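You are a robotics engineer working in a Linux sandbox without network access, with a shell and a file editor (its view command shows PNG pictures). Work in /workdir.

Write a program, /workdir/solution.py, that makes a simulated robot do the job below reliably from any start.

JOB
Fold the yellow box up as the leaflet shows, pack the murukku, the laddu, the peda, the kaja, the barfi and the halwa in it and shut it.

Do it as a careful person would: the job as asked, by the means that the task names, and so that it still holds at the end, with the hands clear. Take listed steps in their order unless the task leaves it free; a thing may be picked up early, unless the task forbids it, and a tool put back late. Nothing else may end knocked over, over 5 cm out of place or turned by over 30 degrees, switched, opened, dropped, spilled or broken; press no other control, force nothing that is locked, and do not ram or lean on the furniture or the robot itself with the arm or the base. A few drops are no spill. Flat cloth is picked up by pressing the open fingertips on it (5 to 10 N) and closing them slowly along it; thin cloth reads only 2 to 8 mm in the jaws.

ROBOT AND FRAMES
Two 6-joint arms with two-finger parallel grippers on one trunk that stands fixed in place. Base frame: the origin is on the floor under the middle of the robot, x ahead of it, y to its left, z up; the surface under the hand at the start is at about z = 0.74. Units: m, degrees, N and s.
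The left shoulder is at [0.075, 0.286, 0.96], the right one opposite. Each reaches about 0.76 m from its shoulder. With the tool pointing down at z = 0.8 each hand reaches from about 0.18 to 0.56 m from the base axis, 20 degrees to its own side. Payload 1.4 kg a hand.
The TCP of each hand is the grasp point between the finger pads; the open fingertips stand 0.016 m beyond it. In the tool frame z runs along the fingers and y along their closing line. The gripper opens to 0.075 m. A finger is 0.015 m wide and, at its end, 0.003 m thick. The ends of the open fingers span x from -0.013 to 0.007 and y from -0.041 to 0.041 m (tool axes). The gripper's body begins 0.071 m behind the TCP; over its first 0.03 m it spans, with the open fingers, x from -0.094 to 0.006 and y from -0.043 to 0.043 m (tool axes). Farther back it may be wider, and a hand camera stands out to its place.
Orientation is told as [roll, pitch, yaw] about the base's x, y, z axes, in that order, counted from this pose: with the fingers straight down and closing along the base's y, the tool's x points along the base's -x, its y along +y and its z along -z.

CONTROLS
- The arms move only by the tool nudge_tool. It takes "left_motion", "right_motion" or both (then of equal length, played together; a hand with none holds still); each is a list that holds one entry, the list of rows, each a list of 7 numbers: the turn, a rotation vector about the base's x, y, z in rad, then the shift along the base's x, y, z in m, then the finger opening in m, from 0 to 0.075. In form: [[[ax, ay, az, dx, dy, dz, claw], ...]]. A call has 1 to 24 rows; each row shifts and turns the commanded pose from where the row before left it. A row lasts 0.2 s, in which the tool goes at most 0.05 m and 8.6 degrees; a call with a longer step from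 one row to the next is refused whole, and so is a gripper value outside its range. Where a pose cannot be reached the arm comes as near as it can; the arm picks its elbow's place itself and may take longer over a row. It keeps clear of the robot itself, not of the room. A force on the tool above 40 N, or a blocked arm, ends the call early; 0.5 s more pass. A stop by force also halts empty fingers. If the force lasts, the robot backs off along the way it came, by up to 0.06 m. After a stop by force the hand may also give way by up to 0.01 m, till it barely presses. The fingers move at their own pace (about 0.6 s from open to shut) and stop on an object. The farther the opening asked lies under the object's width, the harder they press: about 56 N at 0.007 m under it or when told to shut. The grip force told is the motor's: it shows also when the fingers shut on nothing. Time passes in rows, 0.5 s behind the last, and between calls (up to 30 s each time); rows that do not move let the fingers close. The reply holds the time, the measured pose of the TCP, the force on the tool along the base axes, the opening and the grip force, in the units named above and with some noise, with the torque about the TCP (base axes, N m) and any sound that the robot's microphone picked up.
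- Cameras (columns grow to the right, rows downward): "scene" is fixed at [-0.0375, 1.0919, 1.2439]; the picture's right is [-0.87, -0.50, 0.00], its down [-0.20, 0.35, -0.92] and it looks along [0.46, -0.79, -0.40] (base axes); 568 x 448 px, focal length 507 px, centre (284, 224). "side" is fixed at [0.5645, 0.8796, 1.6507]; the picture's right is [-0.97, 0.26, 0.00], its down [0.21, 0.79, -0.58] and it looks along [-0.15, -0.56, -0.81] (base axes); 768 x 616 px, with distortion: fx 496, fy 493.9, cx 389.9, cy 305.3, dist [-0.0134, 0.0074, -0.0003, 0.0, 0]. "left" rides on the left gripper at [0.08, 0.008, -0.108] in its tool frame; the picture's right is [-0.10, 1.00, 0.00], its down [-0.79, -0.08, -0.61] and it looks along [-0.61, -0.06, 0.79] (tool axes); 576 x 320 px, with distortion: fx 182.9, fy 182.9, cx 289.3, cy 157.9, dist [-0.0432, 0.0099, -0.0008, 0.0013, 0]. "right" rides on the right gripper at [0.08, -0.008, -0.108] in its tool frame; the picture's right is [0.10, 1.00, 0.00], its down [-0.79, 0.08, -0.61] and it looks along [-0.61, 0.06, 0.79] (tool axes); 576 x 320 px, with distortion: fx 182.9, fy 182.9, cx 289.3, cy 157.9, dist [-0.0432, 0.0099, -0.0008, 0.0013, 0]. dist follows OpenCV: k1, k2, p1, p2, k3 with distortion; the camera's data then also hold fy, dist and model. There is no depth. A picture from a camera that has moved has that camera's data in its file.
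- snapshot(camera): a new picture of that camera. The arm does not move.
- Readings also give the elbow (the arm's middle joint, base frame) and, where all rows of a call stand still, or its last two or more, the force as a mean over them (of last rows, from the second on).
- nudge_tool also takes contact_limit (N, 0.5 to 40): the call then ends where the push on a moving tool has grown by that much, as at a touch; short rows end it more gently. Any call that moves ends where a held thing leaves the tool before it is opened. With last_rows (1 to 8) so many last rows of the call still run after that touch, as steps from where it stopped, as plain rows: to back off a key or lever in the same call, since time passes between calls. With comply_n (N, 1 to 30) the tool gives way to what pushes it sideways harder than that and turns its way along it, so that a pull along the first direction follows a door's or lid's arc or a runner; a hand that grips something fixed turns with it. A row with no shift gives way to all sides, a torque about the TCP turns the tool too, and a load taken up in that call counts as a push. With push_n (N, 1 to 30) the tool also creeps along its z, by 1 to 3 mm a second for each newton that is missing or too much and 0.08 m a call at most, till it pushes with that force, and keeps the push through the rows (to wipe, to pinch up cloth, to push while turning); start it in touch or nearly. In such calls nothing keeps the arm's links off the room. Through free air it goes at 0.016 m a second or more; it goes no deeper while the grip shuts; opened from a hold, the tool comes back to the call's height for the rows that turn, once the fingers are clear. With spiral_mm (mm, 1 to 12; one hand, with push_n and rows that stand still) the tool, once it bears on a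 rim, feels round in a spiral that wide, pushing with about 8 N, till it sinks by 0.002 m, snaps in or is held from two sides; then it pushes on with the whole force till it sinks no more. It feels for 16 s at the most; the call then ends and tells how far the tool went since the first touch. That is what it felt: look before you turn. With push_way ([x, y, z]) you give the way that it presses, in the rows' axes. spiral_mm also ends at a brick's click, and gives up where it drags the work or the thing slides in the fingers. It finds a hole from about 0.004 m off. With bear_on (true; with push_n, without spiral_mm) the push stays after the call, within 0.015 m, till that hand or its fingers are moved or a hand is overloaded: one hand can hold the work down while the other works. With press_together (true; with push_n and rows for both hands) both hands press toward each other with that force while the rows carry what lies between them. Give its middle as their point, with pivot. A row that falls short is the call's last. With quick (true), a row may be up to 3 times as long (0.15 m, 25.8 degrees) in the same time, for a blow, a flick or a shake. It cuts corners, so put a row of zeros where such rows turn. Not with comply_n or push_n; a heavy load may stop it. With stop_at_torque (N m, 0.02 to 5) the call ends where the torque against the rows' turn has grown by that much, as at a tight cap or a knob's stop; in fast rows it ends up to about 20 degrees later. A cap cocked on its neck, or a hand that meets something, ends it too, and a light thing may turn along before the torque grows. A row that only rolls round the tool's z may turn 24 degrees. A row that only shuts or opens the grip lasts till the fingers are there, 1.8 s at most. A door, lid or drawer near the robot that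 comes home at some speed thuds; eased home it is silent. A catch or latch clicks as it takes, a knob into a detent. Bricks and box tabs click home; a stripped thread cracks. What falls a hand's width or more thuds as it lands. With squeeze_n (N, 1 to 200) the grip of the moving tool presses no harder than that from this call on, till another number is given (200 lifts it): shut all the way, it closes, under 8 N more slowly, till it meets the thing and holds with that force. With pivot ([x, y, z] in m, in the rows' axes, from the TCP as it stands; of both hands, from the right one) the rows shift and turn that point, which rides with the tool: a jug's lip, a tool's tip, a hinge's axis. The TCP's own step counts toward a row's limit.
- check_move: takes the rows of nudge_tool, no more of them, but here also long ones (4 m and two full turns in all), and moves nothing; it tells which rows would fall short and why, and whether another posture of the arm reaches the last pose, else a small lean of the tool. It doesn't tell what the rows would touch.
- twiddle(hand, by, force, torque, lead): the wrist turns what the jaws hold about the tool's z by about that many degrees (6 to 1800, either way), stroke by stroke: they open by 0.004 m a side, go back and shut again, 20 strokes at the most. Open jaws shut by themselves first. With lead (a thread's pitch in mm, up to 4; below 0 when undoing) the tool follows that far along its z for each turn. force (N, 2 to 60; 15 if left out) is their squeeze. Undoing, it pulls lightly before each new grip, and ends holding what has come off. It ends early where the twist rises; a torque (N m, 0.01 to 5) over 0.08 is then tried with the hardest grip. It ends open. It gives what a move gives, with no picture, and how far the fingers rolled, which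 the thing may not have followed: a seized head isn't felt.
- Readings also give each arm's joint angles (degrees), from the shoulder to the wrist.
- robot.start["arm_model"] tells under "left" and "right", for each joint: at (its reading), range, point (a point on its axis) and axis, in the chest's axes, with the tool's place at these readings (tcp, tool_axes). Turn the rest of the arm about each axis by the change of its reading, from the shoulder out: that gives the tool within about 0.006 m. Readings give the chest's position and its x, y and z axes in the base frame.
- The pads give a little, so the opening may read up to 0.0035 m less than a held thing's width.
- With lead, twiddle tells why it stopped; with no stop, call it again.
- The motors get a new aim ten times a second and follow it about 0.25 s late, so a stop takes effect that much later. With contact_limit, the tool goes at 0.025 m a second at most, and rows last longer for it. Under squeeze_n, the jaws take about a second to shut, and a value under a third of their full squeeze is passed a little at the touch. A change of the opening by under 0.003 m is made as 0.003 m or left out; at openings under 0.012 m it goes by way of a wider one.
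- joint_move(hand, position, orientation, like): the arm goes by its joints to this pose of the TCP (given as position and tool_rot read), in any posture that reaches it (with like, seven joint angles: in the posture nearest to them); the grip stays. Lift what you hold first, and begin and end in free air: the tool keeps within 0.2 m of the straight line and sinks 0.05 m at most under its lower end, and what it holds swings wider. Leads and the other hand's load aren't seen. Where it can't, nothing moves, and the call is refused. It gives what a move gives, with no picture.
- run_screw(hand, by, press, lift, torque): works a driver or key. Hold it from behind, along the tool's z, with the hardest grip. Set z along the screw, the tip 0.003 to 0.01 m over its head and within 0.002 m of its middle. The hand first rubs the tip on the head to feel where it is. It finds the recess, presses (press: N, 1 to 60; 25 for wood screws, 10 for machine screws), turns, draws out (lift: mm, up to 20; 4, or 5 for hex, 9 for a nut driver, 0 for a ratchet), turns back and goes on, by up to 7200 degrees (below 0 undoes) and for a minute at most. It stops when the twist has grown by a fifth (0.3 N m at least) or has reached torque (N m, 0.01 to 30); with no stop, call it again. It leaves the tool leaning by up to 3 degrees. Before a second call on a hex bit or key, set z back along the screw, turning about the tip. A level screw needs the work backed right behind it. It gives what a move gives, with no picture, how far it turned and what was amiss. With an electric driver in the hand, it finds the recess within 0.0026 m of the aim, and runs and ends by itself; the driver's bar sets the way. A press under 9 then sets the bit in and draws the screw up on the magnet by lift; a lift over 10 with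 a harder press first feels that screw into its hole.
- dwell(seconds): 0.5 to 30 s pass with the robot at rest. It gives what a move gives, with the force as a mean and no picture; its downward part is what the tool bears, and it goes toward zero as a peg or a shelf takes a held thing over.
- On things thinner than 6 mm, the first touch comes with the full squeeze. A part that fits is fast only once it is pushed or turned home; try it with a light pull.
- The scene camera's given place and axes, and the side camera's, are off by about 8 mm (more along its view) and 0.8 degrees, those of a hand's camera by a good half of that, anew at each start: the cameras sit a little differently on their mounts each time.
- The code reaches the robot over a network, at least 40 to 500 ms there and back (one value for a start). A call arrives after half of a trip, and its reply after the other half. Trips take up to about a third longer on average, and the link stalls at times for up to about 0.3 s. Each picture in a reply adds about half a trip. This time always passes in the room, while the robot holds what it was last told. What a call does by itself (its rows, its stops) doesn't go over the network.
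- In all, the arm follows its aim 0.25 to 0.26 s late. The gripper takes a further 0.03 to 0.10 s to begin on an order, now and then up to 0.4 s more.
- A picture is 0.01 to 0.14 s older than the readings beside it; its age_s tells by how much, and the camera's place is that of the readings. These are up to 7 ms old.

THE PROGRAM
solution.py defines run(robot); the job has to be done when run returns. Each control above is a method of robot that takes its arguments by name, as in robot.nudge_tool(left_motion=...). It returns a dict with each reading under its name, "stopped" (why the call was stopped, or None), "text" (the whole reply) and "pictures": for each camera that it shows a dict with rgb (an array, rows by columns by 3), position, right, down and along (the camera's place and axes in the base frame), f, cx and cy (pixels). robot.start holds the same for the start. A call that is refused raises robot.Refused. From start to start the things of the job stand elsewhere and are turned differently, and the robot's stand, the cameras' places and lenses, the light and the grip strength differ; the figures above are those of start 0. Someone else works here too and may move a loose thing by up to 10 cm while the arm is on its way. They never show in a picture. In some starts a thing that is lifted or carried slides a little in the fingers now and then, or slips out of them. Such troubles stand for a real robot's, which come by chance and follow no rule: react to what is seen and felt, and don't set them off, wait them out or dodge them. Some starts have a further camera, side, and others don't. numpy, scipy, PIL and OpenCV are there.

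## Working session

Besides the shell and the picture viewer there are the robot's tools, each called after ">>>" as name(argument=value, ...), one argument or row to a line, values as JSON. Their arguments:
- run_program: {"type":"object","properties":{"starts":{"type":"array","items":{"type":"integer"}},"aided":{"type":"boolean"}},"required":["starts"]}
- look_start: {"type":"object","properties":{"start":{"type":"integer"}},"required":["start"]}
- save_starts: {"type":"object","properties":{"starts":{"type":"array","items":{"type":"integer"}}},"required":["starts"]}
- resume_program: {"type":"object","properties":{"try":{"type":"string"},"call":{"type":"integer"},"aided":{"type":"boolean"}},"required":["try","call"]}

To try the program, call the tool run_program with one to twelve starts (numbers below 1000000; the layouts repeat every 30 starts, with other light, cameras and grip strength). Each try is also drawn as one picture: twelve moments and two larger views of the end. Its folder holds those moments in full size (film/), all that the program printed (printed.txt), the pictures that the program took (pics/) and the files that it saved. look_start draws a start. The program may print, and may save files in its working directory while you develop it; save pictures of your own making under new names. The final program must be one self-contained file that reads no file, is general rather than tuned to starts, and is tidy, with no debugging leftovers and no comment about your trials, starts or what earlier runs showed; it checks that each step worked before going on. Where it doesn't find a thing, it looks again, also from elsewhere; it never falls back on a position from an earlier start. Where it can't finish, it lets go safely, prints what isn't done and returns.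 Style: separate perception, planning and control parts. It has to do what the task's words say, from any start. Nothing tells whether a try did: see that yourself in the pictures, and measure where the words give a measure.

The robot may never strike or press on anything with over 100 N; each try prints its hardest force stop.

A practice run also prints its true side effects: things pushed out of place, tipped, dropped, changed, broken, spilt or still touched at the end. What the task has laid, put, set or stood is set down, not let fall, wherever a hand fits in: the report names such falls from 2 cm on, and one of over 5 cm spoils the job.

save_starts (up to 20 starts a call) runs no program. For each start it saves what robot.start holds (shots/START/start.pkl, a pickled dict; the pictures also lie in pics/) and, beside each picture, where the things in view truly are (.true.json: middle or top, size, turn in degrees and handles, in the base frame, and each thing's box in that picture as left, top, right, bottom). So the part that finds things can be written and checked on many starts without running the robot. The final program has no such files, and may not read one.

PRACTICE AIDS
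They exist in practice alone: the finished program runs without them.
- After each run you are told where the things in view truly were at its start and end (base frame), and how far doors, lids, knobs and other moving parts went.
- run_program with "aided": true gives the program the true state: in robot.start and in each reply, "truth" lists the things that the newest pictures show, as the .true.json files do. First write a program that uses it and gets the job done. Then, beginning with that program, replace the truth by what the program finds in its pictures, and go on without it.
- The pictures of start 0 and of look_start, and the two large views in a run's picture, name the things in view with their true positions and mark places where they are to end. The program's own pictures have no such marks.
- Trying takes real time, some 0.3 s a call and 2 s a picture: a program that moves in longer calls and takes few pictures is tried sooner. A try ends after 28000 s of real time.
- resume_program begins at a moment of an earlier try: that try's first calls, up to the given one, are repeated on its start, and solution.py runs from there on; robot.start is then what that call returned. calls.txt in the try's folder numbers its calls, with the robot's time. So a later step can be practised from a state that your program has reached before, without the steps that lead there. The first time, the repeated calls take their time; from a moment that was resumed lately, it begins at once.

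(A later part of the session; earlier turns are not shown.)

>>> run_program(
  starts=[98,102,103,104,105,108,109,110,111,112,113,114],
  aided=true,
)

```text
start 98: the program ran to its end; ended at 1157 s after 574 calls; force stops 0; side effects: none; picture: runs/093_start98/film.png
truly, at the start (base frame, m): yellow box middle [0.361, 0.054, 0.741], turned -96.0 degrees; murukku middle [0.359, -0.191, 0.753], turned -108.0 degrees; yellow box inside top [0.362, 0.054, 0.743], turned -96.0 degrees; laddu middle [0.354, -0.28, 0.761], turned -101.0 degrees; peda middle [0.445, -0.196, 0.753], turned -94.0 degrees; kaja middle [0.44, -0.285, 0.753], turned -87.0 degrees; barfi middle [0.531, -0.201, 0.753], turned -80.0 degrees; halwa middle [0.526, -0.29, 0.754], turned -73.0 degrees; yellow box front wall middle [0.249, 0.066, 0.741], turned to -0.0 degrees (shut 90.0, open 0.0); yellow box wall top middle [0.22, 0.069, 0.741], turned to -0.0 degrees (shut 90.0, open 0.0); yellow box right front ear middle [0.236, -0.055, 0.741], turned to -0.0 degrees (shut 90.0, open 0.0); yellow box inner wall middle [0.192, 0.072, 0.741], turned to -0.0 degrees (shut 90.0, open 0.0); pink tray middle [0.443, -0.241, 0.747], turned -93.0 degrees; yellow box right side middle [0.348, -0.067, 0.741], turned to 0.0 degrees (shut 90.0, open 0.0); yellow box left front ear middle [0.262, 0.188, 0.741], turned to -0.0 degrees (shut 90.0, open 0.0); yellow box left side middle [0.374, 0.176, 0.741], turned to 0.0 degrees (shut 90.0, open 0.0)
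truly, at the end (base frame, m): yellow box middle [0.329, 0.0, 0.741], turned -93.0 degrees; murukku middle [0.298, 0.004, 0.752], turned -80.0 degrees; yellow box inside top [0.331, 0.0, 0.743], turned -93.0 degrees; laddu middle [0.291, -0.046, 0.76], turned -59.0 degrees; peda middle [0.297, 0.058, 0.752], turned -53.0 degrees; kaja middle [0.363, -0.052, 0.752], turned -41.0 degrees; barfi middle [0.371, 0.056, 0.752], turned -46.0 degrees; halwa middle [0.367, 0.002, 0.753], turned -31.0 degrees; dishcloth middle [0.356, -0.547, 0.759], its own corners [[0.314, -0.524, 0.741], [0.311, -0.603, 0.747], [0.453, -0.594, 0.742], [0.5, -0.472, 0.741]], 27% lying open; pink tray middle [0.443, -0.241, 0.747], turned -93.0 degrees; yellow box left side middle [0.334, 0.096, 0.767], turned to 90.9 degrees (shut 90.0, open 0.0); yellow box right side middle [0.323, -0.096, 0.767], turned to 90.0 degrees (shut 90.0, open 0.0); yellow box left lid wing middle [0.337, 0.092, 0.769], turned to 88.1 degrees (shut 90.0, open 0.0); yellow box right lid wing middle [0.326, -0.093, 0.769], turned to 88.0 degrees (shut 90.0, open 0.0); yellow box left front ear middle [0.249, 0.071, 0.767], turned to 89.6 degrees (shut 90.0, open 0.0); yellow box right front ear middle [0.242, -0.062, 0.767], turned to 89.6 degrees (shut 90.0, open 0.0)
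truly, parts that move: yellow box front wall turns from 90 (shut) to 0 (open) degrees: -0 at the start, -2.8 to 90.5 on the way, 89.5 at the end; yellow box wall top turns from 90 (shut) to 0 (open) degrees: -0 at the start, -0 to 97.5 on the way, 80.2 at the end; yellow box right front ear turns from 90 (shut) to 0 (open) degrees: -0 at the start, -60.3 to 156.9 on the way, 89.6 at the end; yellow box inner wall turns from 90 (shut) to 0 (open) degrees: -0 at the start, -0 to 108.8 on the way, 98.9 at the end; yellow box right side turns from 90 (shut) to 0 (open) degrees: 0 at the start, 0 to 156 on the way, 90 at the end; yellow box left front ear turns from 90 (shut) to 0 (open) degrees: -0 at the start, -78.9 to 159.3 on the way, 89.6 at the end; yellow box left side turns from 90 (shut) to 0 (open) degrees: 0 at the start, 0 to 161 on the way, 90.9 at the end; yellow box left back ear turns from 90 (shut) to 0 (open) degrees: 0 at the start, -78.8 to 162.1 on the way, 89.8 at the end

start 102: the program ran to its end; ended at 1113 s after 548 calls; force stops 0; side effects: none; picture: runs/093_start102/film.png
truly, at the start (base frame, m): yellow box middle [0.322, 0.02, 0.741], turned -83.0 degrees; murukku middle [0.358, -0.198, 0.753], turned -102.0 degrees; yellow box inside top [0.323, 0.02, 0.743], turned -83.0 degrees; laddu middle [0.362, -0.288, 0.761], turned -95.0 degrees; peda middle [0.444, -0.193, 0.753], turned -88.0 degrees; kaja middle [0.448, -0.283, 0.753], turned -81.0 degrees; barfi middle [0.529, -0.189, 0.753], turned -74.0 degrees; halwa middle [0.534, -0.279, 0.754], turned -67.0 degrees; yellow box front wall middle [0.21, 0.006, 0.741], turned to -0.0 degrees (shut 90.0, open 0.0); yellow box wall top middle [0.181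, 0.003, 0.741], turned to -0.0 degrees (shut 90.0, open 0.0); yellow box inner wall middle [0.153, -0.001, 0.741], turned to -0.0 degrees (shut 90.0, open 0.0); yellow box right side middle [0.336, -0.101, 0.741], turned to 0.0 degrees (shut 90.0, open 0.0); yellow box right front ear middle [0.225, -0.115, 0.741], turned to -0.0 degrees (shut 90.0, open 0.0); yellow box left side middle [0.307, 0.141, 0.741], turned to 0.0 degrees (shut 90.0, open 0.0); yellow box left front ear middle [0.195, 0.127, 0.741], turned to -0.0 degrees (shut 90.0, open 0.0); yellow box back wall middle [0.433, 0.034, 0.741], turned to -0.0 degrees (shut 90.0, open 0.0)
truly, at the end (base frame, m): yellow box middle [0.33, 0.005, 0.741], turned -91.0 degrees; murukku middle [0.37, 0.009, 0.752], turned -78.0 degrees; yellow box inside top [0.331, 0.005, 0.743], turned -91.0 degrees; laddu middle [0.294, -0.045, 0.76], turned -51.0 degrees; peda middle [0.298, 0.011, 0.752], turned -32.0 degrees; kaja middle [0.367, -0.048, 0.752], turned -72.0 degrees; barfi middle [0.371, 0.061, 0.752], turned -24.0 degrees; halwa middle [0.301, 0.06, 0.753], turned -54.0 degrees; dishcloth middle [0.356, -0.547, 0.759], its own corners [[0.315, -0.524, 0.741], [0.311, -0.603, 0.747], [0.453, -0.594, 0.742], [0.5, -0.471, 0.741]], 27% lying open; pink tray middle [0.446, -0.238, 0.747], turned -87.0 degrees; yellow box left side middle [0.332, 0.101, 0.767], turned to 90.8 degrees (shut 90.0, open 0.0); yellow box left lid wing middle [0.335, 0.097, 0.769], turned to 88.1 degrees (shut 90.0, open 0.0); yellow box right side middle [0.327, -0.091, 0.767], turned to 90.4 degrees (shut 90.0, open 0.0); yellow box right lid wing middle [0.33, -0.088, 0.769], turned to 88.0 degrees (shut 90.0, open 0.0); yellow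 box left front ear middle [0.248, 0.074, 0.767], turned to 89.6 degrees (shut 90.0, open 0.0); yellow box right front ear middle [0.245, -0.06, 0.767], turned to 89.6 degrees (shut 90.0, open 0.0)
truly, parts that move: yellow box front wall turns from 90 (shut) to 0 (open) degrees: -0 at the start, -0 to 90.8 on the way, 89.5 at the end; yellow box wall top turns from 90 (shut) to 0 (open) degrees: -0 at the start, -0.3 to 98.1 on the way, 80.7 at the end; yellow box inner wall turns from 90 (shut) to 0 (open) degrees: -0 at the start, -0.2 to 109.1 on the way, 98.4 at the end; yellow box right side turns from 90 (shut) to 0 (open) degrees: 0 at the start, 0 to 159.1 on the way, 90.4 at the end; yellow box right front ear turns from 90 (shut) to 0 (open) degrees: -0 at the start, -71.7 to 172 on the way, 89.6 at the end; yellow box left side turns from 90 (shut) to 0 (open) degrees: 0 at the start, 0 to 158.5 on the way, 90.8 at the end; yellow box left front ear turns from 90 (shut) to 0 (open) degrees: -0 at the start, -70.1 to 159.9 on the way, 89.6 at the end; yellow box back wall turns from 90 (shut) to 0 (open) degrees: -0 at the start, -0 to 90.5 on the way, 89.3 at the end

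start 103: the program ran to its end; ended at 1175 s after 529 calls; force stops 0; side effects: none; picture: runs/093_start103/film.png
truly, at the start (base frame, m): yellow box middle [0.382, 0.035, 0.741], turned -88.0 degrees; murukku middle [0.414, -0.193, 0.753], turned -103.0 degrees; yellow box inside top [0.384, 0.035, 0.743], turned -88.0 degrees; laddu middle [0.416, -0.283, 0.761], turned -96.0 degrees; peda middle [0.5, -0.19, 0.753], turned -89.0 degrees; kaja middle [0.502, -0.28, 0.753], turned -82.0 degrees; barfi middle [0.585, -0.188, 0.753], turned -75.0 degrees; halwa middle [0.588, -0.278, 0.754], turned -68.0 degrees; yellow box front wall middle [0.27, 0.03, 0.741], turned to -0.0 degrees (shut 90.0, open 0.0); yellow box wall top middle [0.241, 0.029, 0.741], turned to -0.0 degrees (shut 90.0, open 0.0); yellow box inner wall middle [0.213, 0.028, 0.741], turned to -0.0 degrees (shut 90.0, open 0.0); yellow box right front ear middle [0.275, -0.092, 0.741], turned to -0.0 degrees (shut 90.0, open 0.0); yellow box right side middle [0.387, -0.087, 0.741], turned to 0.0 degrees (shut 90.0, open 0.0); dishcloth middle [0.406, -0.546, 0.759], its own corners [[0.365, -0.524, 0.741], [0.361, -0.603, 0.747], [0.503, -0.594, 0.742], [0.55, -0.471, 0.741]], 27% lying open; yellow box left front ear middle [0.265, 0.152, 0.741], turned to -0.0 degrees (shut 90.0, open 0.0); yellow box left side middle [0.378, 0.157, 0.741], turned to 0.0 degrees (shut 90.0, open 0.0)
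truly, at the end (base frame, m): yellow box middle [0.31, 0.002, 0.741], turned -91.0 degrees; murukku middle [0.276, 0.005, 0.752], turned -70.0 degrees; yellow box inside top [0.311, 0.002, 0.743], turned -91.0 degrees; laddu middle [0.273, -0.047, 0.76], turned -53.0 degrees; peda middle [0.348, -0.002, 0.752], turned -82.0 degrees; kaja middle [0.348, -0.056, 0.752], turned -46.0 degrees; barfi middle [0.279, 0.056, 0.752], turned 7.0 degrees; halwa middle [0.349, 0.058, 0.753], turned -21.0 degrees; dishcloth middle [0.406, -0.546, 0.759], its own corners [[0.365, -0.524, 0.741], [0.361, -0.603, 0.747], [0.503, -0.594, 0.742], [0.55, -0.471, 0.741]], 27% lying open; pink tray middle [0.501, -0.235, 0.747], turned -88.0 degrees; yellow box left side middle [0.311, 0.098, 0.767], turned to 90.1 degrees (shut 90.0, open 0.0); yellow box right side middle [0.309, -0.095, 0.767], turned to 89.9 degrees (shut 90.0, open 0.0); yellow box left lid wing middle [0.313, 0.094, 0.769], turned to 88.0 degrees (shut 90.0, open 0.0); yellow box right lid wing middle [0.311, -0.091, 0.769], turned to 88.0 degrees (shut 90.0, open 0.0); yellow box left front ear middle [0.227, 0.07, 0.767], turned to 89.6 degrees (shut 90.0, open 0.0); yellow box right front ear middle [0.226, -0.065, 0.767], turned to 89.6 degrees (shut 90.0, open 0.0)
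truly, parts that move: yellow box front wall turns from 90 (shut) to 0 (open) degrees: -0 at the start, -0 to 90.7 on the way, 89.5 at the end; yellow box wall top turns from 90 (shut) to 0 (open) degrees: -0 at the start, -0 to 97.7 on the way, 81 at the end; yellow box inner wall turns from 90 (shut) to 0 (open) degrees: -0 at the start, -0 to 108.6 on the way, 98.1 at the end; yellow box right front ear turns from 90 (shut) to 0 (open) degrees: -0 at the start, -72.2 to 170.5 on the way, 89.6 at the end; yellow box right side turns from 90 (shut) to 0 (open) degrees: 0 at the start, 0 to 159.2 on the way, 89.9 at the end; yellow box left front ear turns from 90 (shut) to 0 (open) degrees: -0 at the start, -70.3 to 166.6 on the way, 89.6 at the end; yellow box left side turns from 90 (shut) to 0 (open) degrees: 0 at the start, 0 to 158.6 on the way, 90.1 at the end; yellow box left back ear turns from 90 (shut) to 0 (open) degrees: 0 at the start, -70.2 to 160.8 on the way, 89.9 at the end

start 104: the program ran to its end; ended at 1126 s after 501 calls; force stops 0; side effects: none; picture: runs/093_start104/film.png
truly, at the start (base frame, m): yellow box middle [0.374, 0.035, 0.741], turned -94.0 degrees; murukku middle [0.391, -0.2, 0.753], turned -104.0 degrees; yellow box inside top [0.376, 0.035, 0.743], turned -94.0 degrees; laddu middle [0.393, -0.29, 0.761], turned -97.0 degrees; peda middle [0.477, -0.198, 0.753], turned -90.0 degrees; kaja middle [0.479, -0.288, 0.753], turned -83.0 degrees; barfi middle [0.563, -0.195, 0.753], turned -76.0 degrees; halwa middle [0.565, -0.285, 0.754], turned -69.0 degrees; yellow box front wall middle [0.262, 0.044, 0.741], turned to -0.0 degrees (shut 90.0, open 0.0); yellow box wall top middle [0.233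, 0.046, 0.741], turned to -0.0 degrees (shut 90.0, open 0.0); yellow box inner wall middle [0.205, 0.048, 0.741], turned to -0.0 degrees (shut 90.0, open 0.0); yellow box right front ear middle [0.253, -0.078, 0.741], turned to -0.0 degrees (shut 90.0, open 0.0); pink tray middle [0.478, -0.243, 0.747], turned -89.0 degrees; yellow box right side middle [0.365, -0.087, 0.741], turned to 0.0 degrees (shut 90.0, open 0.0); yellow box left front ear middle [0.271, 0.165, 0.741], turned to -0.0 degrees (shut 90.0, open 0.0); yellow box left side middle [0.383, 0.157, 0.741], turned to 0.0 degrees (shut 90.0, open 0.0)
truly, at the end (base frame, m): yellow box middle [0.337, 0.005, 0.741], turned -92.0 degrees; murukku middle [0.303, 0.009, 0.752], turned -70.0 degrees; yellow box inside top [0.338, 0.005, 0.743], turned -92.0 degrees; laddu middle [0.303, -0.044, 0.76], turned -51.0 degrees; peda middle [0.307, 0.06, 0.752], turned -50.0 degrees; kaja middle [0.376, -0.049, 0.752], turned -50.0 degrees; barfi middle [0.379, 0.06, 0.752], turned -41.0 degrees; halwa middle [0.379, 0.004, 0.753], turned -27.0 degrees; dishcloth middle [0.406, -0.547, 0.759], its own corners [[0.364, -0.524, 0.741], [0.361, -0.603, 0.747], [0.503, -0.594, 0.742], [0.55, -0.472, 0.741]], 27% lying open; pink tray middle [0.478, -0.243, 0.747], turned -89.0 degrees; yellow box left side middle [0.34, 0.101, 0.767], turned to 90.6 degrees (shut 90.0, open 0.0); yellow box right side middle [0.333, -0.091, 0.767], turned to 90.1 degrees (shut 90.0, open 0.0); yellow box left lid wing middle [0.343, 0.098, 0.769], turned to 88.0 degrees (shut 90.0, open 0.0); yellow box right lid wing middle [0.336, -0.088, 0.769], turned to 88.0 degrees (shut 90.0, open 0.0); yellow box left front ear middle [0.255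, 0.075, 0.767], turned to 89.6 degrees (shut 90.0, open 0.0); snack box leaflet middle [0.634, 0.481, 0.873], turned -102.0 degrees
truly, parts that move: yellow box front wall turns from 90 (shut) to 0 (open) degrees: -0 at the start, -0 to 90.5 on the way, 89.5 at the end; yellow box wall top turns from 90 (shut) to 0 (open) degrees: -0 at the start, -0 to 95.9 on the way, 80.1 at the end; yellow box inner wall turns from 90 (shut) to 0 (open) degrees: -0 at the start, -0 to 108.8 on the way, 99 at the end; yellow box right front ear turns from 90 (shut) to 0 (open) degrees: -0 at the start, -68.5 to 156.2 on the way, 89.6 at the end; yellow box right side turns from 90 (shut) to 0 (open) degrees: 0 at the start, 0 to 158.3 on the way, 90.1 at the end; yellow box left front ear turns from 90 (shut) to 0 (open) degrees: -0 at the start, -71.6 to 171.2 on the way, 89.6 at the end; yellow box left side turns from 90 (shut) to 0 (open) degrees: 0 at the start, 0 to 159 on the way, 90.6 at the end; yellow box left back ear turns from 90 (shut) to 0 (open) degrees: 0 at the start, -71.5 to 166.2 on the way, 89.6 at the end

start 105: the program ran to its end; ended at 1285 s after 637 calls; force stops 0; side effects: none; picture: runs/093_start105/film.png
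truly, at the start (base frame, m): yellow box middle [0.4, 0.052, 0.741], turned -78.0 degrees; murukku middle [0.444, -0.195, 0.753], turned -105.0 degrees; yellow box inside top [0.402, 0.052, 0.743], turned -78.0 degrees; laddu middle [0.444, -0.285, 0.761], turned -98.0 degrees; peda middle [0.53, -0.195, 0.753], turned -91.0 degrees; kaja middle [0.53, -0.285, 0.753], turned -84.0 degrees; barfi middle [0.616, -0.195, 0.753], turned -77.0 degrees; halwa middle [0.616, -0.285, 0.754], turned -70.0 degrees; yellow box wall top middle [0.262, 0.022, 0.741], turned to -0.0 degrees (shut 90.0, open 0.0); yellow box front wall middle [0.291, 0.028, 0.741], turned to -0.0 degrees (shut 90.0, open 0.0); yellow box inner wall middle [0.235, 0.016, 0.741], turned to -0.0 degrees (shut 90.0, open 0.0); yellow box right front ear middle [0.316, -0.091, 0.741], turned to -0.0 degrees (shut 90.0, open 0.0); yellow box left front ear middle [0.265, 0.148, 0.741], turned to -0.0 degrees (shut 90.0, open 0.0); yellow box right side middle [0.426, -0.067, 0.741], turned to 0.0 degrees (shut 90.0, open 0.0); yellow box left side middle [0.375, 0.171, 0.741], turned to 0.0 degrees (shut 90.0, open 0.0); yellow box back wall middle [0.51, 0.076, 0.741], turned to -0.0 degrees (shut 90.0, open 0.0)
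truly, at the end (base frame, m): yellow box middle [0.319, -0.003, 0.741], turned -93.0 degrees; murukku middle [0.289, -0.007, 0.752], turned -73.0 degrees; yellow box inside top [0.321, -0.004, 0.743], turned -93.0 degrees; laddu middle [0.277, -0.052, 0.76], turned -56.0 degrees; peda middle [0.359, -0.008, 0.752], turned -82.0 degrees; kaja middle [0.354, -0.063, 0.752], turned -47.0 degrees; barfi middle [0.366, 0.048, 0.752], turned -44.0 degrees; halwa middle [0.289, 0.052, 0.753], turned 9.0 degrees; dishcloth middle [0.456, -0.546, 0.759], its own corners [[0.415, -0.524, 0.741], [0.411, -0.603, 0.747], [0.553, -0.594, 0.742], [0.6, -0.471, 0.741]], 27% lying open; yellow box right side middle [0.313, -0.1, 0.767], turned to 89.9 degrees (shut 90.0, open 0.0); yellow box left side middle [0.324, 0.093, 0.767], turned to 90.6 degrees (shut 90.0, open 0.0); yellow box right lid wing middle [0.316, -0.096, 0.769], turned to 88.0 degrees (shut 90.0, open 0.0); yellow box left lid wing middle [0.326, 0.089, 0.769], turned to 88.0 degrees (shut 90.0, open 0.0); pink tray middle [0.526, -0.238, 0.747], turned -89.0 degrees; yellow box left front ear middle [0.239, 0.068, 0.767], turned to 89.6 degrees (shut 90.0, open 0.0); yellow box right front ear middle [0.232, -0.066, 0.767], turned to 89.6 degrees (shut 90.0, open 0.0)
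truly, parts that move: yellow box wall top turns from 90 (shut) to 0 (open) degrees: -0 at the start, -0 to 97.9 on the way, 79.7 at the end; yellow box front wall turns from 90 (shut) to 0 (open) degrees: -0 at the start, -0 to 90.9 on the way, 89.5 at the end; yellow box inner wall turns from 90 (shut) to 0 (open) degrees: -0 at the start, -0 to 106.4 on the way, 99.4 at the end; yellow box right front ear turns from 90 (shut) to 0 (open) degrees: -0 at the start, -70.2 to 172 on the way, 89.6 at the end; yellow box left front ear turns from 90 (shut) to 0 (open) degrees: -0 at the start, -70.7 to 172 on the way, 89.6 at the end; yellow box right side turns from 90 (shut) to 0 (open) degrees: 0 at the start, 0 to 158.7 on the way, 89.9 at the end; yellow box left side turns from 90 (shut) to 0 (open) degrees: 0 at the start, 0 to 158.8 on the way, 90.6 at the end; yellow box back wall turns from 90 (shut) to 0 (open) degrees: -0 at the start, -0 to 90.5 on the way, 90.3 at the end
Trying again: the fingers have missed the halwa
Trying again: the halwa is not in the fingers
Trying again: the halwa is not in the fingers

start 108: the program ran to its end; ended at 1277 s after 580 calls; force stops 0; side effects: none; picture: runs/093_start108/film.png
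truly, at the start (base frame, m): yellow box middle [0.414, 0.252, 0.741], turned -95.0 degrees; murukku middle [0.414, 0.005, 0.753], turned -107.0 degrees; yellow box inside top [0.416, 0.252, 0.743], turned -95.0 degrees; laddu middle [0.41, -0.085, 0.761], turned -100.0 degrees; peda middle [0.5, 0.001, 0.753], turned -93.0 degrees; kaja middle [0.496, -0.089, 0.753], turned -86.0 degrees; barfi middle [0.585, -0.002, 0.753], turned -79.0 degrees; halwa middle [0.582, -0.092, 0.754], turned -72.0 degrees; yellow box front wall middle [0.302, 0.262, 0.741], turned to -0.0 degrees (shut 90.0, open 0.0); dishcloth middle [0.406, -0.347, 0.759], its own corners [[0.364, -0.324, 0.741], [0.361, -0.403, 0.747], [0.503, -0.394, 0.742], [0.55, -0.272, 0.741]], 27% lying open; yellow box wall top middle [0.273, 0.265, 0.741], turned to -0.0 degrees (shut 90.0, open 0.0); yellow box inner wall middle [0.245, 0.267, 0.741], turned to -0.0 degrees (shut 90.0, open 0.0); yellow box right front ear middle [0.291, 0.141, 0.741], turned to -0.0 degrees (shut 90.0, open 0.0); yellow box right side middle [0.403, 0.13, 0.741], turned to 0.0 degrees (shut 90.0, open 0.0); yellow box left front ear middle [0.313, 0.384, 0.741], turned to -0.0 degrees (shut 90.0, open 0.0); yellow box left side middle [0.425, 0.373, 0.741], turned to 0.0 degrees (shut 90.0, open 0.0)
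truly, at the end (base frame, m): yellow box middle [0.333, 0.178, 0.741], turned -94.0 degrees; murukku middle [0.305, 0.235, 0.752], turned -55.0 degrees; yellow box inside top [0.335, 0.178, 0.743], turned -94.0 degrees; laddu middle [0.366, 0.124, 0.76], turned -105.0 degrees; peda middle [0.371, 0.223, 0.752], turned -74.0 degrees; kaja middle [0.291, 0.127, 0.752], turned -95.0 degrees; barfi middle [0.304, 0.181, 0.752], turned 13.0 degrees; halwa middle [0.373, 0.18, 0.753], turned -17.0 degrees; yellow box left side middle [0.34, 0.275, 0.767], turned to 89.9 degrees (shut 90.0, open 0.0); yellow box left lid wing middle [0.343, 0.271, 0.769], turned to 88.0 degrees (shut 90.0, open 0.0); yellow box left front ear middle [0.255, 0.251, 0.767], turned to 89.6 degrees (shut 90.0, open 0.0); dishcloth middle [0.406, -0.347, 0.759], its own corners [[0.364, -0.324, 0.741], [0.361, -0.403, 0.747], [0.503, -0.394, 0.742], [0.55, -0.272, 0.741]], 27% lying open; yellow box wall top middle [0.25, 0.184, 0.793], turned to 80.3 degrees (shut 90.0, open 0.0); yellow box lid middle [0.339, 0.178, 0.789], turned to 93.4 degrees (shut 90.0, open 0.0); yellow box left back ear middle [0.421, 0.241, 0.767], turned to 89.5 degrees (shut 90.0, open 0.0); yellow box inner wall middle [0.254, 0.184, 0.769], turned to 98.8 degrees (shut 90.0, open 0.0)
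truly, parts that move: yellow box front wall turns from 90 (shut) to 0 (open) degrees: -0 at the start, -0 to 90.5 on the way, 89.5 at the end; yellow box wall top turns from 90 (shut) to 0 (open) degrees: -0 at the start, -0.2 to 97.5 on the way, 80.3 at the end; yellow box inner wall turns from 90 (shut) to 0 (open) degrees: -0 at the start, -0.1 to 109.2 on the way, 98.8 at the end; yellow box right front ear turns from 90 (shut) to 0 (open) degrees: -0 at the start, -78.4 to 153.8 on the way, 89.6 at the end; yellow box right side turns from 90 (shut) to 0 (open) degrees: 0 at the start, 0 to 160.9 on the way, 90.5 at the end; yellow box left front ear turns from 90 (shut) to 0 (open) degrees: -0 at the start, -67.8 to 163.1 on the way, 89.6 at the end; yellow box left side turns from 90 (shut) to 0 (open) degrees: 0 at the start, 0 to 158 on the way, 89.9 at the end; yellow box back wall turns from 90 (shut) to 0 (open) degrees: -0 at the start, -0 to 88.9 on the way, 88.8 at the end
Trying again: the hands have no room, wherever the box lies
Trying again: the fingers have missed the murukku

start 109: the program ran to its end; ended at 1125 s after 514 calls; force stops 0; side effects: none; picture: runs/093_start109/film.png
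truly, at the start (base frame, m): yellow box middle [0.429, 0.189, 0.741], turned -78.0 degrees; murukku middle [0.444, -0.045, 0.753], turned -105.0 degrees; yellow box inside top [0.43, 0.19, 0.743], turned -78.0 degrees; laddu middle [0.444, -0.135, 0.761], turned -98.0 degrees; peda middle [0.53, -0.045, 0.753], turned -91.0 degrees; kaja middle [0.53, -0.135, 0.753], turned -84.0 degrees; barfi middle [0.616, -0.045, 0.753], turned -77.0 degrees; halwa middle [0.616, -0.135, 0.754], turned -70.0 degrees; yellow box wall top middle [0.291, 0.159, 0.741], turned to -0.0 degrees (shut 90.0, open 0.0); yellow box front wall middle [0.319, 0.166, 0.741], turned to -0.0 degrees (shut 90.0, open 0.0); yellow box inner wall middle [0.263, 0.153, 0.741], turned to -0.0 degrees (shut 90.0, open 0.0); yellow box right front ear middle [0.345, 0.046, 0.741], turned to -0.0 degrees (shut 90.0, open 0.0); yellow box right side middle [0.455, 0.07, 0.741], turned to 0.0 degrees (shut 90.0, open 0.0); yellow box left front ear middle [0.293, 0.285, 0.741], turned to -0.0 degrees (shut 90.0, open 0.0); yellow box left side middle [0.403, 0.309, 0.741], turned to 0.0 degrees (shut 90.0, open 0.0); yellow box back wall middle [0.538, 0.213, 0.741], turned to -0.0 degrees (shut 90.0, open 0.0)
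truly, at the end (base frame, m): yellow box middle [0.326, 0.131, 0.741], turned -92.0 degrees; murukku middle [0.292, 0.188, 0.752], turned -54.0 degrees; yellow box inside top [0.327, 0.131, 0.743], turned -92.0 degrees; laddu middle [0.287, 0.081, 0.76], turned -62.0 degrees; peda middle [0.293, 0.13, 0.752], turned -79.0 degrees; kaja middle [0.362, 0.078, 0.752], turned -48.0 degrees; barfi middle [0.368, 0.129, 0.752], turned -30.0 degrees; halwa middle [0.37, 0.185, 0.753], turned -30.0 degrees; yellow box left side middle [0.329, 0.227, 0.767], turned to 90.6 degrees (shut 90.0, open 0.0); yellow box left lid wing middle [0.331, 0.224, 0.769], turned to 88.0 degrees (shut 90.0, open 0.0); dishcloth middle [0.456, -0.397, 0.759], its own corners [[0.414, -0.374, 0.741], [0.411, -0.453, 0.747], [0.553, -0.444, 0.742], [0.6, -0.322, 0.741]], 27% lying open; yellow box left front ear middle [0.245, 0.201, 0.767], turned to 89.6 degrees (shut 90.0, open 0.0); yellow box wall top middle [0.242, 0.134, 0.793], turned to 80.4 degrees (shut 90.0, open 0.0); yellow box lid middle [0.33, 0.131, 0.789], turned to 92.0 degrees (shut 90.0, open 0.0); yellow box inner wall middle [0.246, 0.134, 0.769], turned to 98.7 degrees (shut 90.0, open 0.0); yellow box front wall middle [0.239, 0.135, 0.767], turned to 89.5 degrees (shut 90.0, open 0.0)
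truly, parts that move: yellow box wall top turns from 90 (shut) to 0 (open) degrees: -0 at the start, -0.1 to 97.5 on the way, 80.4 at the end; yellow box front wall turns from 90 (shut) to 0 (open) degrees: -0 at the start, -0 to 90.5 on the way, 89.5 at the end; yellow box inner wall turns from 90 (shut) to 0 (open) degrees: -0 at the start, -0.1 to 108.4 on the way, 98.7 at the end; yellow box right front ear turns from 90 (shut) to 0 (open) degrees: -0 at the start, -73 to 163.3 on the way, 89.6 at the end; yellow box right side turns from 90 (shut) to 0 (open) degrees: 0 at the start, 0 to 159.5 on the way, 90.7 at the end; yellow box left front ear turns from 90 (shut) to 0 (open) degrees: -0 at the start, -69.4 to 167.7 on the way, 89.6 at the end; yellow box left side turns from 90 (shut) to 0 (open) degrees: 0 at the start, 0 to 158.4 on the way, 90.6 at the end; yellow box back wall turns from 90 (shut) to 0 (open) degrees: -0 at the start, -0 to 90.5 on the way, 90.4 at the end

start 110: the program ran to its end; ended at 1299 s after 584 calls; force stops 0; side effects: none; picture: runs/093_start110/film.png
truly, at the start (base frame, m): yellow box middle [0.348, 0.247, 0.741], turned -88.0 degrees; murukku middle [0.395, -0.01, 0.753], turned -96.0 degrees; yellow box inside top [0.349, 0.247, 0.743], turned -88.0 degrees; laddu middle [0.409, -0.098, 0.761], turned -89.0 degrees; peda middle [0.48, 0.004, 0.753], turned -82.0 degrees; kaja middle [0.494, -0.085, 0.753], turned -75.0 degrees; barfi middle [0.565, 0.018, 0.753], turned -68.0 degrees; halwa middle [0.579, -0.071, 0.754], turned -61.0 degrees; yellow box right side middle [0.352, 0.125, 0.741], turned to 0.0 degrees (shut 90.0, open 0.0); yellow box front wall middle [0.235, 0.244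, 0.741], turned to -0.0 degrees (shut 90.0, open 0.0); yellow box right front ear middle [0.239, 0.122, 0.741], turned to -0.0 degrees (shut 90.0, open 0.0); yellow box back wall middle [0.46, 0.251, 0.741], turned to -0.0 degrees (shut 90.0, open 0.0); yellow box wall top middle [0.207, 0.243, 0.741], turned to -0.0 degrees (shut 90.0, open 0.0); yellow box right back ear middle [0.463, 0.129, 0.741], turned to 0.0 degrees (shut 90.0, open 0.0); yellow box inner wall middle [0.178, 0.242, 0.741], turned to -0.0 degrees (shut 90.0, open 0.0); yellow box left side middle [0.344, 0.369, 0.741], turned to 0.0 degrees (shut 90.0, open 0.0)
truly, at the end (base frame, m): yellow box middle [0.329, 0.17, 0.741], turned -92.0 degrees; murukku middle [0.298, 0.225, 0.752], turned -46.0 degrees; yellow box inside top [0.331, 0.17, 0.743], turned -92.0 degrees; laddu middle [0.365, 0.117, 0.76], turned -68.0 degrees; peda middle [0.294, 0.173, 0.752], turned -51.0 degrees; barfi middle [0.375, 0.223, 0.752], turned -43.0 degrees; halwa middle [0.374, 0.166, 0.753], turned -28.0 degrees; yellow box left side middle [0.333, 0.266, 0.767], turned to 90.1 degrees (shut 90.0, open 0.0); yellow box left lid wing middle [0.336, 0.263, 0.769], turned to 88.0 degrees (shut 90.0, open 0.0); dishcloth middle [0.406, -0.347, 0.759], its own corners [[0.364, -0.324, 0.741], [0.361, -0.403, 0.747], [0.503, -0.394, 0.742], [0.55, -0.272, 0.741]], 27% lying open; yellow box left front ear middle [0.249, 0.241, 0.767], turned to 89.6 degrees (shut 90.0, open 0.0); yellow box wall top middle [0.246, 0.174, 0.793], turned to 81.4 degrees (shut 90.0, open 0.0); yellow box left back ear middle [0.416, 0.234, 0.767], turned to 89.6 degrees (shut 90.0, open 0.0); yellow box lid middle [0.334, 0.17,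 0.789], turned to 92.3 degrees (shut 90.0, open 0.0); yellow box inner wall middle [0.25, 0.173, 0.768], turned to 97.7 degrees (shut 90.0, open 0.0); yellow box front wall middle [0.243, 0.174, 0.767], turned to 89.5 degrees (shut 90.0, open 0.0)
truly, parts that move: yellow box right side turns from 90 (shut) to 0 (open) degrees: 0 at the start, 0 to 159.4 on the way, 90.2 at the end; yellow box front wall turns from 90 (shut) to 0 (open) degrees: -0 at the start, -0 to 90.6 on the way, 89.5 at the end; yellow box right front ear turns from 90 (shut) to 0 (open) degrees: -0 at the start, -72.7 to 172 on the way, 89.6 at the end; yellow box back wall turns from 90 (shut) to 0 (open) degrees: -0 at the start, -0.1 to 90.5 on the way, 90 at the end; yellow box wall top turns from 90 (shut) to 0 (open) degrees: -0 at the start, -0 to 98.6 on the way, 81.4 at the end; yellow box right back ear turns from 90 (shut) to 0 (open) degrees: 0 at the start, -72.7 to 147.7 on the way, 89.6 at the end; yellow box inner wall turns from 90 (shut) to 0 (open) degrees: -0 at the start, -0 to 108.3 on the way, 97.7 at the end; yellow box left side turns from 90 (shut) to 0 (open) degrees: 0 at the start, 0 to 157.3 on the way, 90.1 at the end
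Trying again: the fingers have missed the peda

start 111: the program ran to its end; ended at 1234 s after 548 calls; force stops 0; side effects: none; picture: runs/093_start111/film.png
truly, at the start (base frame, m): yellow box middle [0.395, 0.086, 0.741], turned -68.0 degrees; murukku middle [0.444, -0.145, 0.753], turned -105.0 degrees; yellow box inside top [0.397, 0.087, 0.743], turned -68.0 degrees; laddu middle [0.444, -0.235, 0.761], turned -98.0 degrees; peda middle [0.53, -0.145, 0.753], turned -91.0 degrees; kaja middle [0.53, -0.235, 0.753], turned -84.0 degrees; barfi middle [0.616, -0.145, 0.753], turned -77.0 degrees; halwa middle [0.616, -0.235, 0.754], turned -70.0 degrees; yellow box front wall middle [0.292, 0.043, 0.741], turned to -0.0 degrees (shut 90.0, open 0.0); yellow box wall top middle [0.265, 0.032, 0.741], turned to -0.0 degrees (shut 90.0, open 0.0); yellow box inner wall middle [0.239, 0.022, 0.741], turned to -0.0 degrees (shut 90.0, open 0.0); yellow box left front ear middle [0.245, 0.156, 0.741], turned to -0.0 degrees (shut 90.0, open 0.0); yellow box right front ear middle [0.338, -0.07, 0.741], turned to -0.0 degrees (shut 90.0, open 0.0); yellow box left side middle [0.349, 0.199, 0.741], turned to 0.0 degrees (shut 90.0, open 0.0); yellow box right side middle [0.442, -0.027, 0.741], turned to 0.0 degrees (shut 90.0, open 0.0); dishcloth middle [0.456, -0.497, 0.759], its own corners [[0.414, -0.474, 0.741], [0.411, -0.553, 0.747], [0.553, -0.544, 0.742], [0.6, -0.422, 0.741]], 27% lying open
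truly, at the end (base frame, m): yellow box middle [0.313, 0.042, 0.741], turned -91.0 degrees; murukku middle [0.28, 0.042, 0.752], turned -70.0 degrees; yellow box inside top [0.315, 0.042, 0.743], turned -91.0 degrees; peda middle [0.353, 0.039, 0.752], turned -59.0 degrees; kaja middle [0.355, -0.012, 0.752], turned -68.0 degrees; barfi middle [0.358, 0.093, 0.752], turned -39.0 degrees; halwa middle [0.288, 0.092, 0.753], turned 21.0 degrees; dishcloth middle [0.456, -0.497, 0.759], its own corners [[0.414, -0.474, 0.741], [0.411, -0.553, 0.747], [0.553, -0.544, 0.742], [0.6, -0.422, 0.741]], 27% lying open; yellow box left side middle [0.315, 0.138, 0.767], turned to 90.9 degrees (shut 90.0, open 0.0); yellow box left lid wing middle [0.317, 0.134, 0.769], turned to 88.1 degrees (shut 90.0, open 0.0); yellow box left front ear middle [0.231, 0.11, 0.767], turned to 89.6 degrees (shut 90.0, open 0.0); yellow box left back ear middle [0.398, 0.108, 0.767], turned to 89.9 degrees (shut 90.0, open 0.0); yellow box wall top middle [0.23, 0.043, 0.793], turned to 82.4 degrees (shut 90.0, open 0.0); yellow box lid middle [0.318, 0.042, 0.789], turned to 91.9 degrees (shut 90.0, open 0.0); pink tray middle [0.53, -0.19, 0.747], turned -90.0 degrees; yellow box right side middle [0.312, -0.054, 0.767], turned to 90.5 degrees (shut 90.0, open 0.0)
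truly, parts that move: yellow box front wall turns from 90 (shut) to 0 (open) degrees: -0 at the start, -0 to 90.5 on the way, 89.5 at the end; yellow box wall top turns from 90 (shut) to 0 (open) degrees: -0 at the start, -0.3 to 97.4 on the way, 82.4 at the end; yellow box inner wall turns from 90 (shut) to 0 (open) degrees: -0 at the start, -0.1 to 108.9 on the way, 96.8 at the end; yellow box left front ear turns from 90 (shut) to 0 (open) degrees: -0 at the start, -52.8 to 165.9 on the way, 89.6 at the end; yellow box right front ear turns from 90 (shut) to 0 (open) degrees: -0 at the start, -72.3 to 160.1 on the way, 89.6 at the end; yellow box left side turns from 90 (shut) to 0 (open) degrees: 0 at the start, 0 to 153.7 on the way, 90.9 at the end; yellow box right side turns from 90 (shut) to 0 (open) degrees: 0 at the start, 0 to 159.3 on the way, 90.5 at the end; yellow box left back ear turns from 90 (shut) to 0 (open) degrees: 0 at the start, -52.8 to 160.5 on the way, 89.9 at the end

start 112: the program ran to its end; ended at 1102 s after 553 calls; force stops 0; side effects: none; picture: runs/093_start112/film.png
truly, at the start (base frame, m): yellow box middle [0.445, 0.159, 0.741], turned -80.0 degrees; murukku middle [0.456, -0.091, 0.753], turned -106.0 degrees; yellow box inside top [0.446, 0.16, 0.743], turned -80.0 degrees; laddu middle [0.454, -0.181, 0.761], turned -99.0 degrees; peda middle [0.542, -0.093, 0.753], turned -92.0 degrees; kaja middle [0.54, -0.183, 0.753], turned -85.0 degrees; barfi middle [0.628, -0.095, 0.753], turned -78.0 degrees; halwa middle [0.625, -0.185, 0.754], turned -71.0 degrees; yellow box inner wall middle [0.278, 0.131, 0.741], turned to -0.0 degrees (shut 90.0, open 0.0); yellow box wall top middle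 [0.306, 0.135, 0.741], turned to -0.0 degrees (shut 90.0, open 0.0); yellow box front wall middle [0.334, 0.14, 0.741], turned to -0.0 degrees (shut 90.0, open 0.0); yellow box right front ear middle [0.355, 0.02, 0.741], turned to -0.0 degrees (shut 90.0, open 0.0); yellow box left front ear middle [0.313, 0.26, 0.741], turned to -0.0 degrees (shut 90.0, open 0.0); yellow box right side middle [0.466, 0.039, 0.741], turned to 0.0 degrees (shut 90.0, open 0.0); yellow box left side middle [0.424, 0.28, 0.741], turned to 0.0 degrees (shut 90.0, open 0.0); pink tray middle [0.541, -0.138, 0.747], turned -91.0 degrees
truly, at the end (base frame, m): yellow box middle [0.319, 0.096, 0.741], turned -91.0 degrees; murukku middle [0.289, 0.039, 0.752], turned -40.0 degrees; yellow box inside top [0.321, 0.096, 0.743], turned -91.0 degrees; laddu middle [0.358, 0.043, 0.76], turned -49.0 degrees; peda middle [0.292, 0.148, 0.752], turned -54.0 degrees; kaja middle [0.361, 0.1, 0.752], turned -87.0 degrees; barfi middle [0.29, 0.095, 0.752], turned 20.0 degrees; halwa middle [0.362, 0.147, 0.753], turned -29.0 degrees; yellow box left side middle [0.32, 0.192, 0.767], turned to 90.7 degrees (shut 90.0, open 0.0); dishcloth middle [0.456, -0.447, 0.759], its own corners [[0.414, -0.424, 0.741], [0.411, -0.503, 0.747], [0.553, -0.494, 0.742], [0.6, -0.372, 0.741]], 27% lying open; yellow box left lid wing middle [0.322, 0.188, 0.769], turned to 88.1 degrees (shut 90.0, open 0.0); yellow box left front ear middle [0.237, 0.164, 0.767], turned to 89.6 degrees (shut 90.0, open 0.0); yellow box left back ear middle [0.403, 0.162, 0.767], turned to 89.9 degrees (shut 90.0, open 0.0); yellow box wall top middle [0.236, 0.097, 0.793], turned to 81.3 degrees (shut 90.0, open 0.0); yellow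 box lid middle [0.324, 0.096, 0.789], turned to 91.9 degrees (shut 90.0, open 0.0); yellow box inner wall middle [0.239, 0.097, 0.768], turned to 97.8 degrees (shut 90.0, open 0.0)
truly, parts that move: yellow box inner wall turns from 90 (shut) to 0 (open) degrees: -0 at the start, -0 to 108.4 on the way, 97.8 at the end; yellow box wall top turns from 90 (shut) to 0 (open) degrees: -0 at the start, -0 to 97.5 on the way, 81.3 at the end; yellow box front wall turns from 90 (shut) to 0 (open) degrees: -0 at the start, -2.6 to 90.6 on the way, 89.5 at the end; yellow box right front ear turns from 90 (shut) to 0 (open) degrees: -0 at the start, -78.7 to 164.4 on the way, 89.6 at the end; yellow box left front ear turns from 90 (shut) to 0 (open) degrees: -0 at the start, -57.3 to 168.1 on the way, 89.6 at the end; yellow box right side turns from 90 (shut) to 0 (open) degrees: 0 at the start, 0 to 161 on the way, 90.8 at the end; yellow box left side turns from 90 (shut) to 0 (open) degrees: 0 at the start, 0 to 155 on the way, 90.7 at the end; yellow box left back ear turns from 90 (shut) to 0 (open) degrees: 0 at the start, -57.2 to 150.5 on the way, 89.9 at the end

start 113: the program ran to its end; ended at 1221 s after 518 calls; force stops 0; side effects: none; picture: runs/093_start113/film.png
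truly, at the start (base frame, m): yellow box middle [0.318, 0.036, 0.741], turned -86.0 degrees; murukku middle [0.344, -0.195, 0.753], turned -105.0 degrees; yellow box inside top [0.32, 0.036, 0.743], turned -86.0 degrees; laddu middle [0.344, -0.285, 0.761], turned -98.0 degrees; peda middle [0.43, -0.195, 0.753], turned -91.0 degrees; kaja middle [0.43, -0.285, 0.753], turned -84.0 degrees; barfi middle [0.516, -0.195, 0.753], turned -77.0 degrees; halwa middle [0.516, -0.285, 0.754], turned -70.0 degrees; yellow box front wall middle [0.207, 0.027, 0.741], turned to -0.0 degrees (shut 90.0, open 0.0); yellow box wall top middle [0.178, 0.025, 0.741], turned to -0.0 degrees (shut 90.0, open 0.0); yellow box right side middle [0.328, -0.086, 0.741], turned to 0.0 degrees (shut 90.0, open 0.0); yellow box right front ear middle [0.215, -0.095, 0.741], turned to -0.0 degrees (shut 90.0, open 0.0); yellow box inner wall middle [0.149, 0.023, 0.741], turned to -0.0 degrees (shut 90.0, open 0.0); pink tray middle [0.43, -0.24, 0.747], turned -90.0 degrees; yellow box left side middle [0.309, 0.157, 0.741], turned to 0.0 degrees (shut 90.0, open 0.0); yellow box back wall middle [0.43, 0.044, 0.741], turned to -0.0 degrees (shut 90.0, open 0.0)
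truly, at the end (base frame, m): yellow box middle [0.331, -0.003, 0.741], turned -93.0 degrees; murukku middle [0.296, -0.001, 0.752], turned -76.0 degrees; yellow box inside top [0.333, -0.003, 0.743], turned -93.0 degrees; peda middle [0.301, 0.053, 0.752], turned -53.0 degrees; kaja middle [0.365, -0.058, 0.752], turned -56.0 degrees; barfi middle [0.374, 0.05, 0.752], turned -45.0 degrees; halwa middle [0.367, -0.002, 0.753], turned -30.0 degrees; dishcloth middle [0.356, -0.547, 0.759], its own corners [[0.314, -0.524, 0.741], [0.311, -0.603, 0.747], [0.453, -0.594, 0.742], [0.5, -0.472, 0.741]], 27% lying open; pink tray middle [0.43, -0.24, 0.747], turned -90.0 degrees; yellow box right side middle [0.326, -0.099, 0.767], turned to 90.2 degrees (shut 90.0, open 0.0); yellow box right lid wing middle [0.329, -0.095, 0.769], turned to 88.0 degrees (shut 90.0, open 0.0); yellow box left side middle [0.336, 0.093, 0.767], turned to 90.7 degrees (shut 90.0, open 0.0); yellow box left lid wing middle [0.338, 0.09, 0.769], turned to 88.1 degrees (shut 90.0, open 0.0); yellow box left front ear middle [0.251, 0.068, 0.767], turned to 89.6 degrees (shut 90.0, open 0.0); yellow box right front ear middle [0.244, -0.065, 0.767], turned to 89.6 degrees (shut 90.0, open 0.0); yellow box right back ear middle [0.409, -0.075, 0.767], turned to 92.8 degrees (shut 90.0, open 0.0)
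truly, parts that move: yellow box front wall turns from 90 (shut) to 0 (open) degrees: -0 at the start, -0 to 90.7 on the way, 89.6 at the end; yellow box wall top turns from 90 (shut) to 0 (open) degrees: -0 at the start, -0.1 to 94.4 on the way, 79.4 at the end; yellow box right side turns from 90 (shut) to 0 (open) degrees: 0 at the start, 0 to 158.4 on the way, 90.2 at the end; yellow box right front ear turns from 90 (shut) to 0 (open) degrees: -0 at the start, -68.6 to 158.6 on the way, 89.6 at the end; yellow box inner wall turns from 90 (shut) to 0 (open) degrees: -0 at the start, -0 to 106.1 on the way, 99.7 at the end; yellow box left side turns from 90 (shut) to 0 (open) degrees: 0 at the start, 0 to 156.2 on the way, 90.7 at the end; yellow box back wall turns from 90 (shut) to 0 (open) degrees: -0 at the start, -0 to 90.5 on the way, 89.5 at the end; yellow box left back ear turns from 90 (shut) to 0 (open) degrees: 0 at the start, -61.5 to 155.8 on the way, 89.6 at the end

start 114: the program ran to its end; ended at 4 s after 5 calls; force stops 0; side effects: none; picture: runs/093_start114/film.png
truly, at the start (base frame, m): yellow box middle [0.305, 0.247, 0.741], turned -80.0 degrees; murukku middle [0.362, 0.005, 0.753], turned -104.0 degrees; yellow box inside top [0.306, 0.248, 0.743], turned -80.0 degrees; laddu middle [0.363, -0.085, 0.761], turned -97.0 degrees; peda middle [0.448, 0.005, 0.753], turned -90.0 degrees; kaja middle [0.449, -0.085, 0.753], turned -83.0 degrees; barfi middle [0.534, 0.006, 0.753], turned -76.0 degrees; halwa middle [0.535, -0.084, 0.754], turned -69.0 degrees; yellow box right side middle [0.326, 0.127, 0.741], turned to 0.0 degrees (shut 90.0, open 0.0); yellow box right back ear middle [0.436, 0.146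, 0.741], turned to 0.0 degrees (shut 90.0, open 0.0); yellow box back wall middle [0.415, 0.267, 0.741], turned to -0.0 degrees (shut 90.0, open 0.0); yellow box right front ear middle [0.215, 0.108, 0.741], turned to -0.0 degrees (shut 90.0, open 0.0); yellow box front wall middle [0.194, 0.228, 0.741], turned to -0.0 degrees (shut 90.0, open 0.0); pink tray middle [0.449, -0.04, 0.747], turned -89.0 degrees; yellow box right lid wing middle [0.543, 0.176, 0.741], turned to 0.0 degrees (shut 90.0, open 0.0); dishcloth middle [0.356, -0.347, 0.759], its own corners [[0.314, -0.324, 0.741], [0.311, -0.403, 0.747], [0.453, -0.394, 0.742], [0.5, -0.272, 0.741]], 27% lying open
truly, at the end (base frame, m): yellow box middle [0.305, 0.247, 0.741], turned -80.0 degrees; murukku middle [0.362, 0.005, 0.753], turned -104.0 degrees; yellow box inside top [0.306, 0.248, 0.743], turned -80.0 degrees; laddu middle [0.363, -0.085, 0.761], turned -97.0 degrees; peda middle [0.448, 0.005, 0.753], turned -90.0 degrees; kaja middle [0.449, -0.085, 0.753], turned -83.0 degrees; barfi middle [0.534, 0.006, 0.753], turned -76.0 degrees; halwa middle [0.535, -0.084, 0.754], turned -69.0 degrees; yellow box back wall middle [0.415, 0.267, 0.741], turned to -0.0 degrees (shut 90.0, open 0.0); yellow box right side middle [0.326, 0.127, 0.741], turned to 0.0 degrees (shut 90.0, open 0.0); yellow box front wall middle [0.194, 0.228, 0.741], turned to -0.0 degrees (shut 90.0, open 0.0); yellow box left side middle [0.284, 0.368, 0.741], turned to 0.0 degrees (shut 90.0, open 0.0); pink tray middle [0.449, -0.04, 0.747], turned -89.0 degrees; yellow box right back ear middle [0.436, 0.146, 0.741], turned to 0.0 degrees (shut 90.0, open 0.0); yellow box wall top middle [0.166, 0.223, 0.741],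 turned to -0.0 degrees (shut 90.0, open 0.0); yellow box right front ear middle [0.215, 0.108, 0.741], turned to -0.0 degrees (shut 90.0, open 0.0)
truly, parts that move: yellow box right side turns from 90 (shut) to 0 (open) degrees: 0 at the start, 0 to 0 on the way, 0 at the end; yellow box right back ear turns from 90 (shut) to 0 (open) degrees: 0 at the start, 0 to 0 on the way, 0 at the end; yellow box back wall turns from 90 (shut) to 0 (open) degrees: -0 at the start, -0 to -0 on the way, -0 at the end; yellow box right front ear turns from 90 (shut) to 0 (open) degrees: -0 at the start, -0 to -0 on the way, -0 at the end; yellow box front wall turns from 90 (shut) to 0 (open) degrees: -0 at the start, -0 to -0 on the way, -0 at the end; yellow box right lid wing turns from 90 (shut) to 0 (open) degrees: 0 at the start, 0 to 0 on the way, 0 at the end; yellow box left side turns from 90 (shut) to 0 (open) degrees: 0 at the start, 0 to 0 on the way, 0 at the end; yellow box wall top turns from 90 (shut) to 0 (open) degrees: -0 at the start, -0 to -0 on the way, -0 at the end
CRASH find
```

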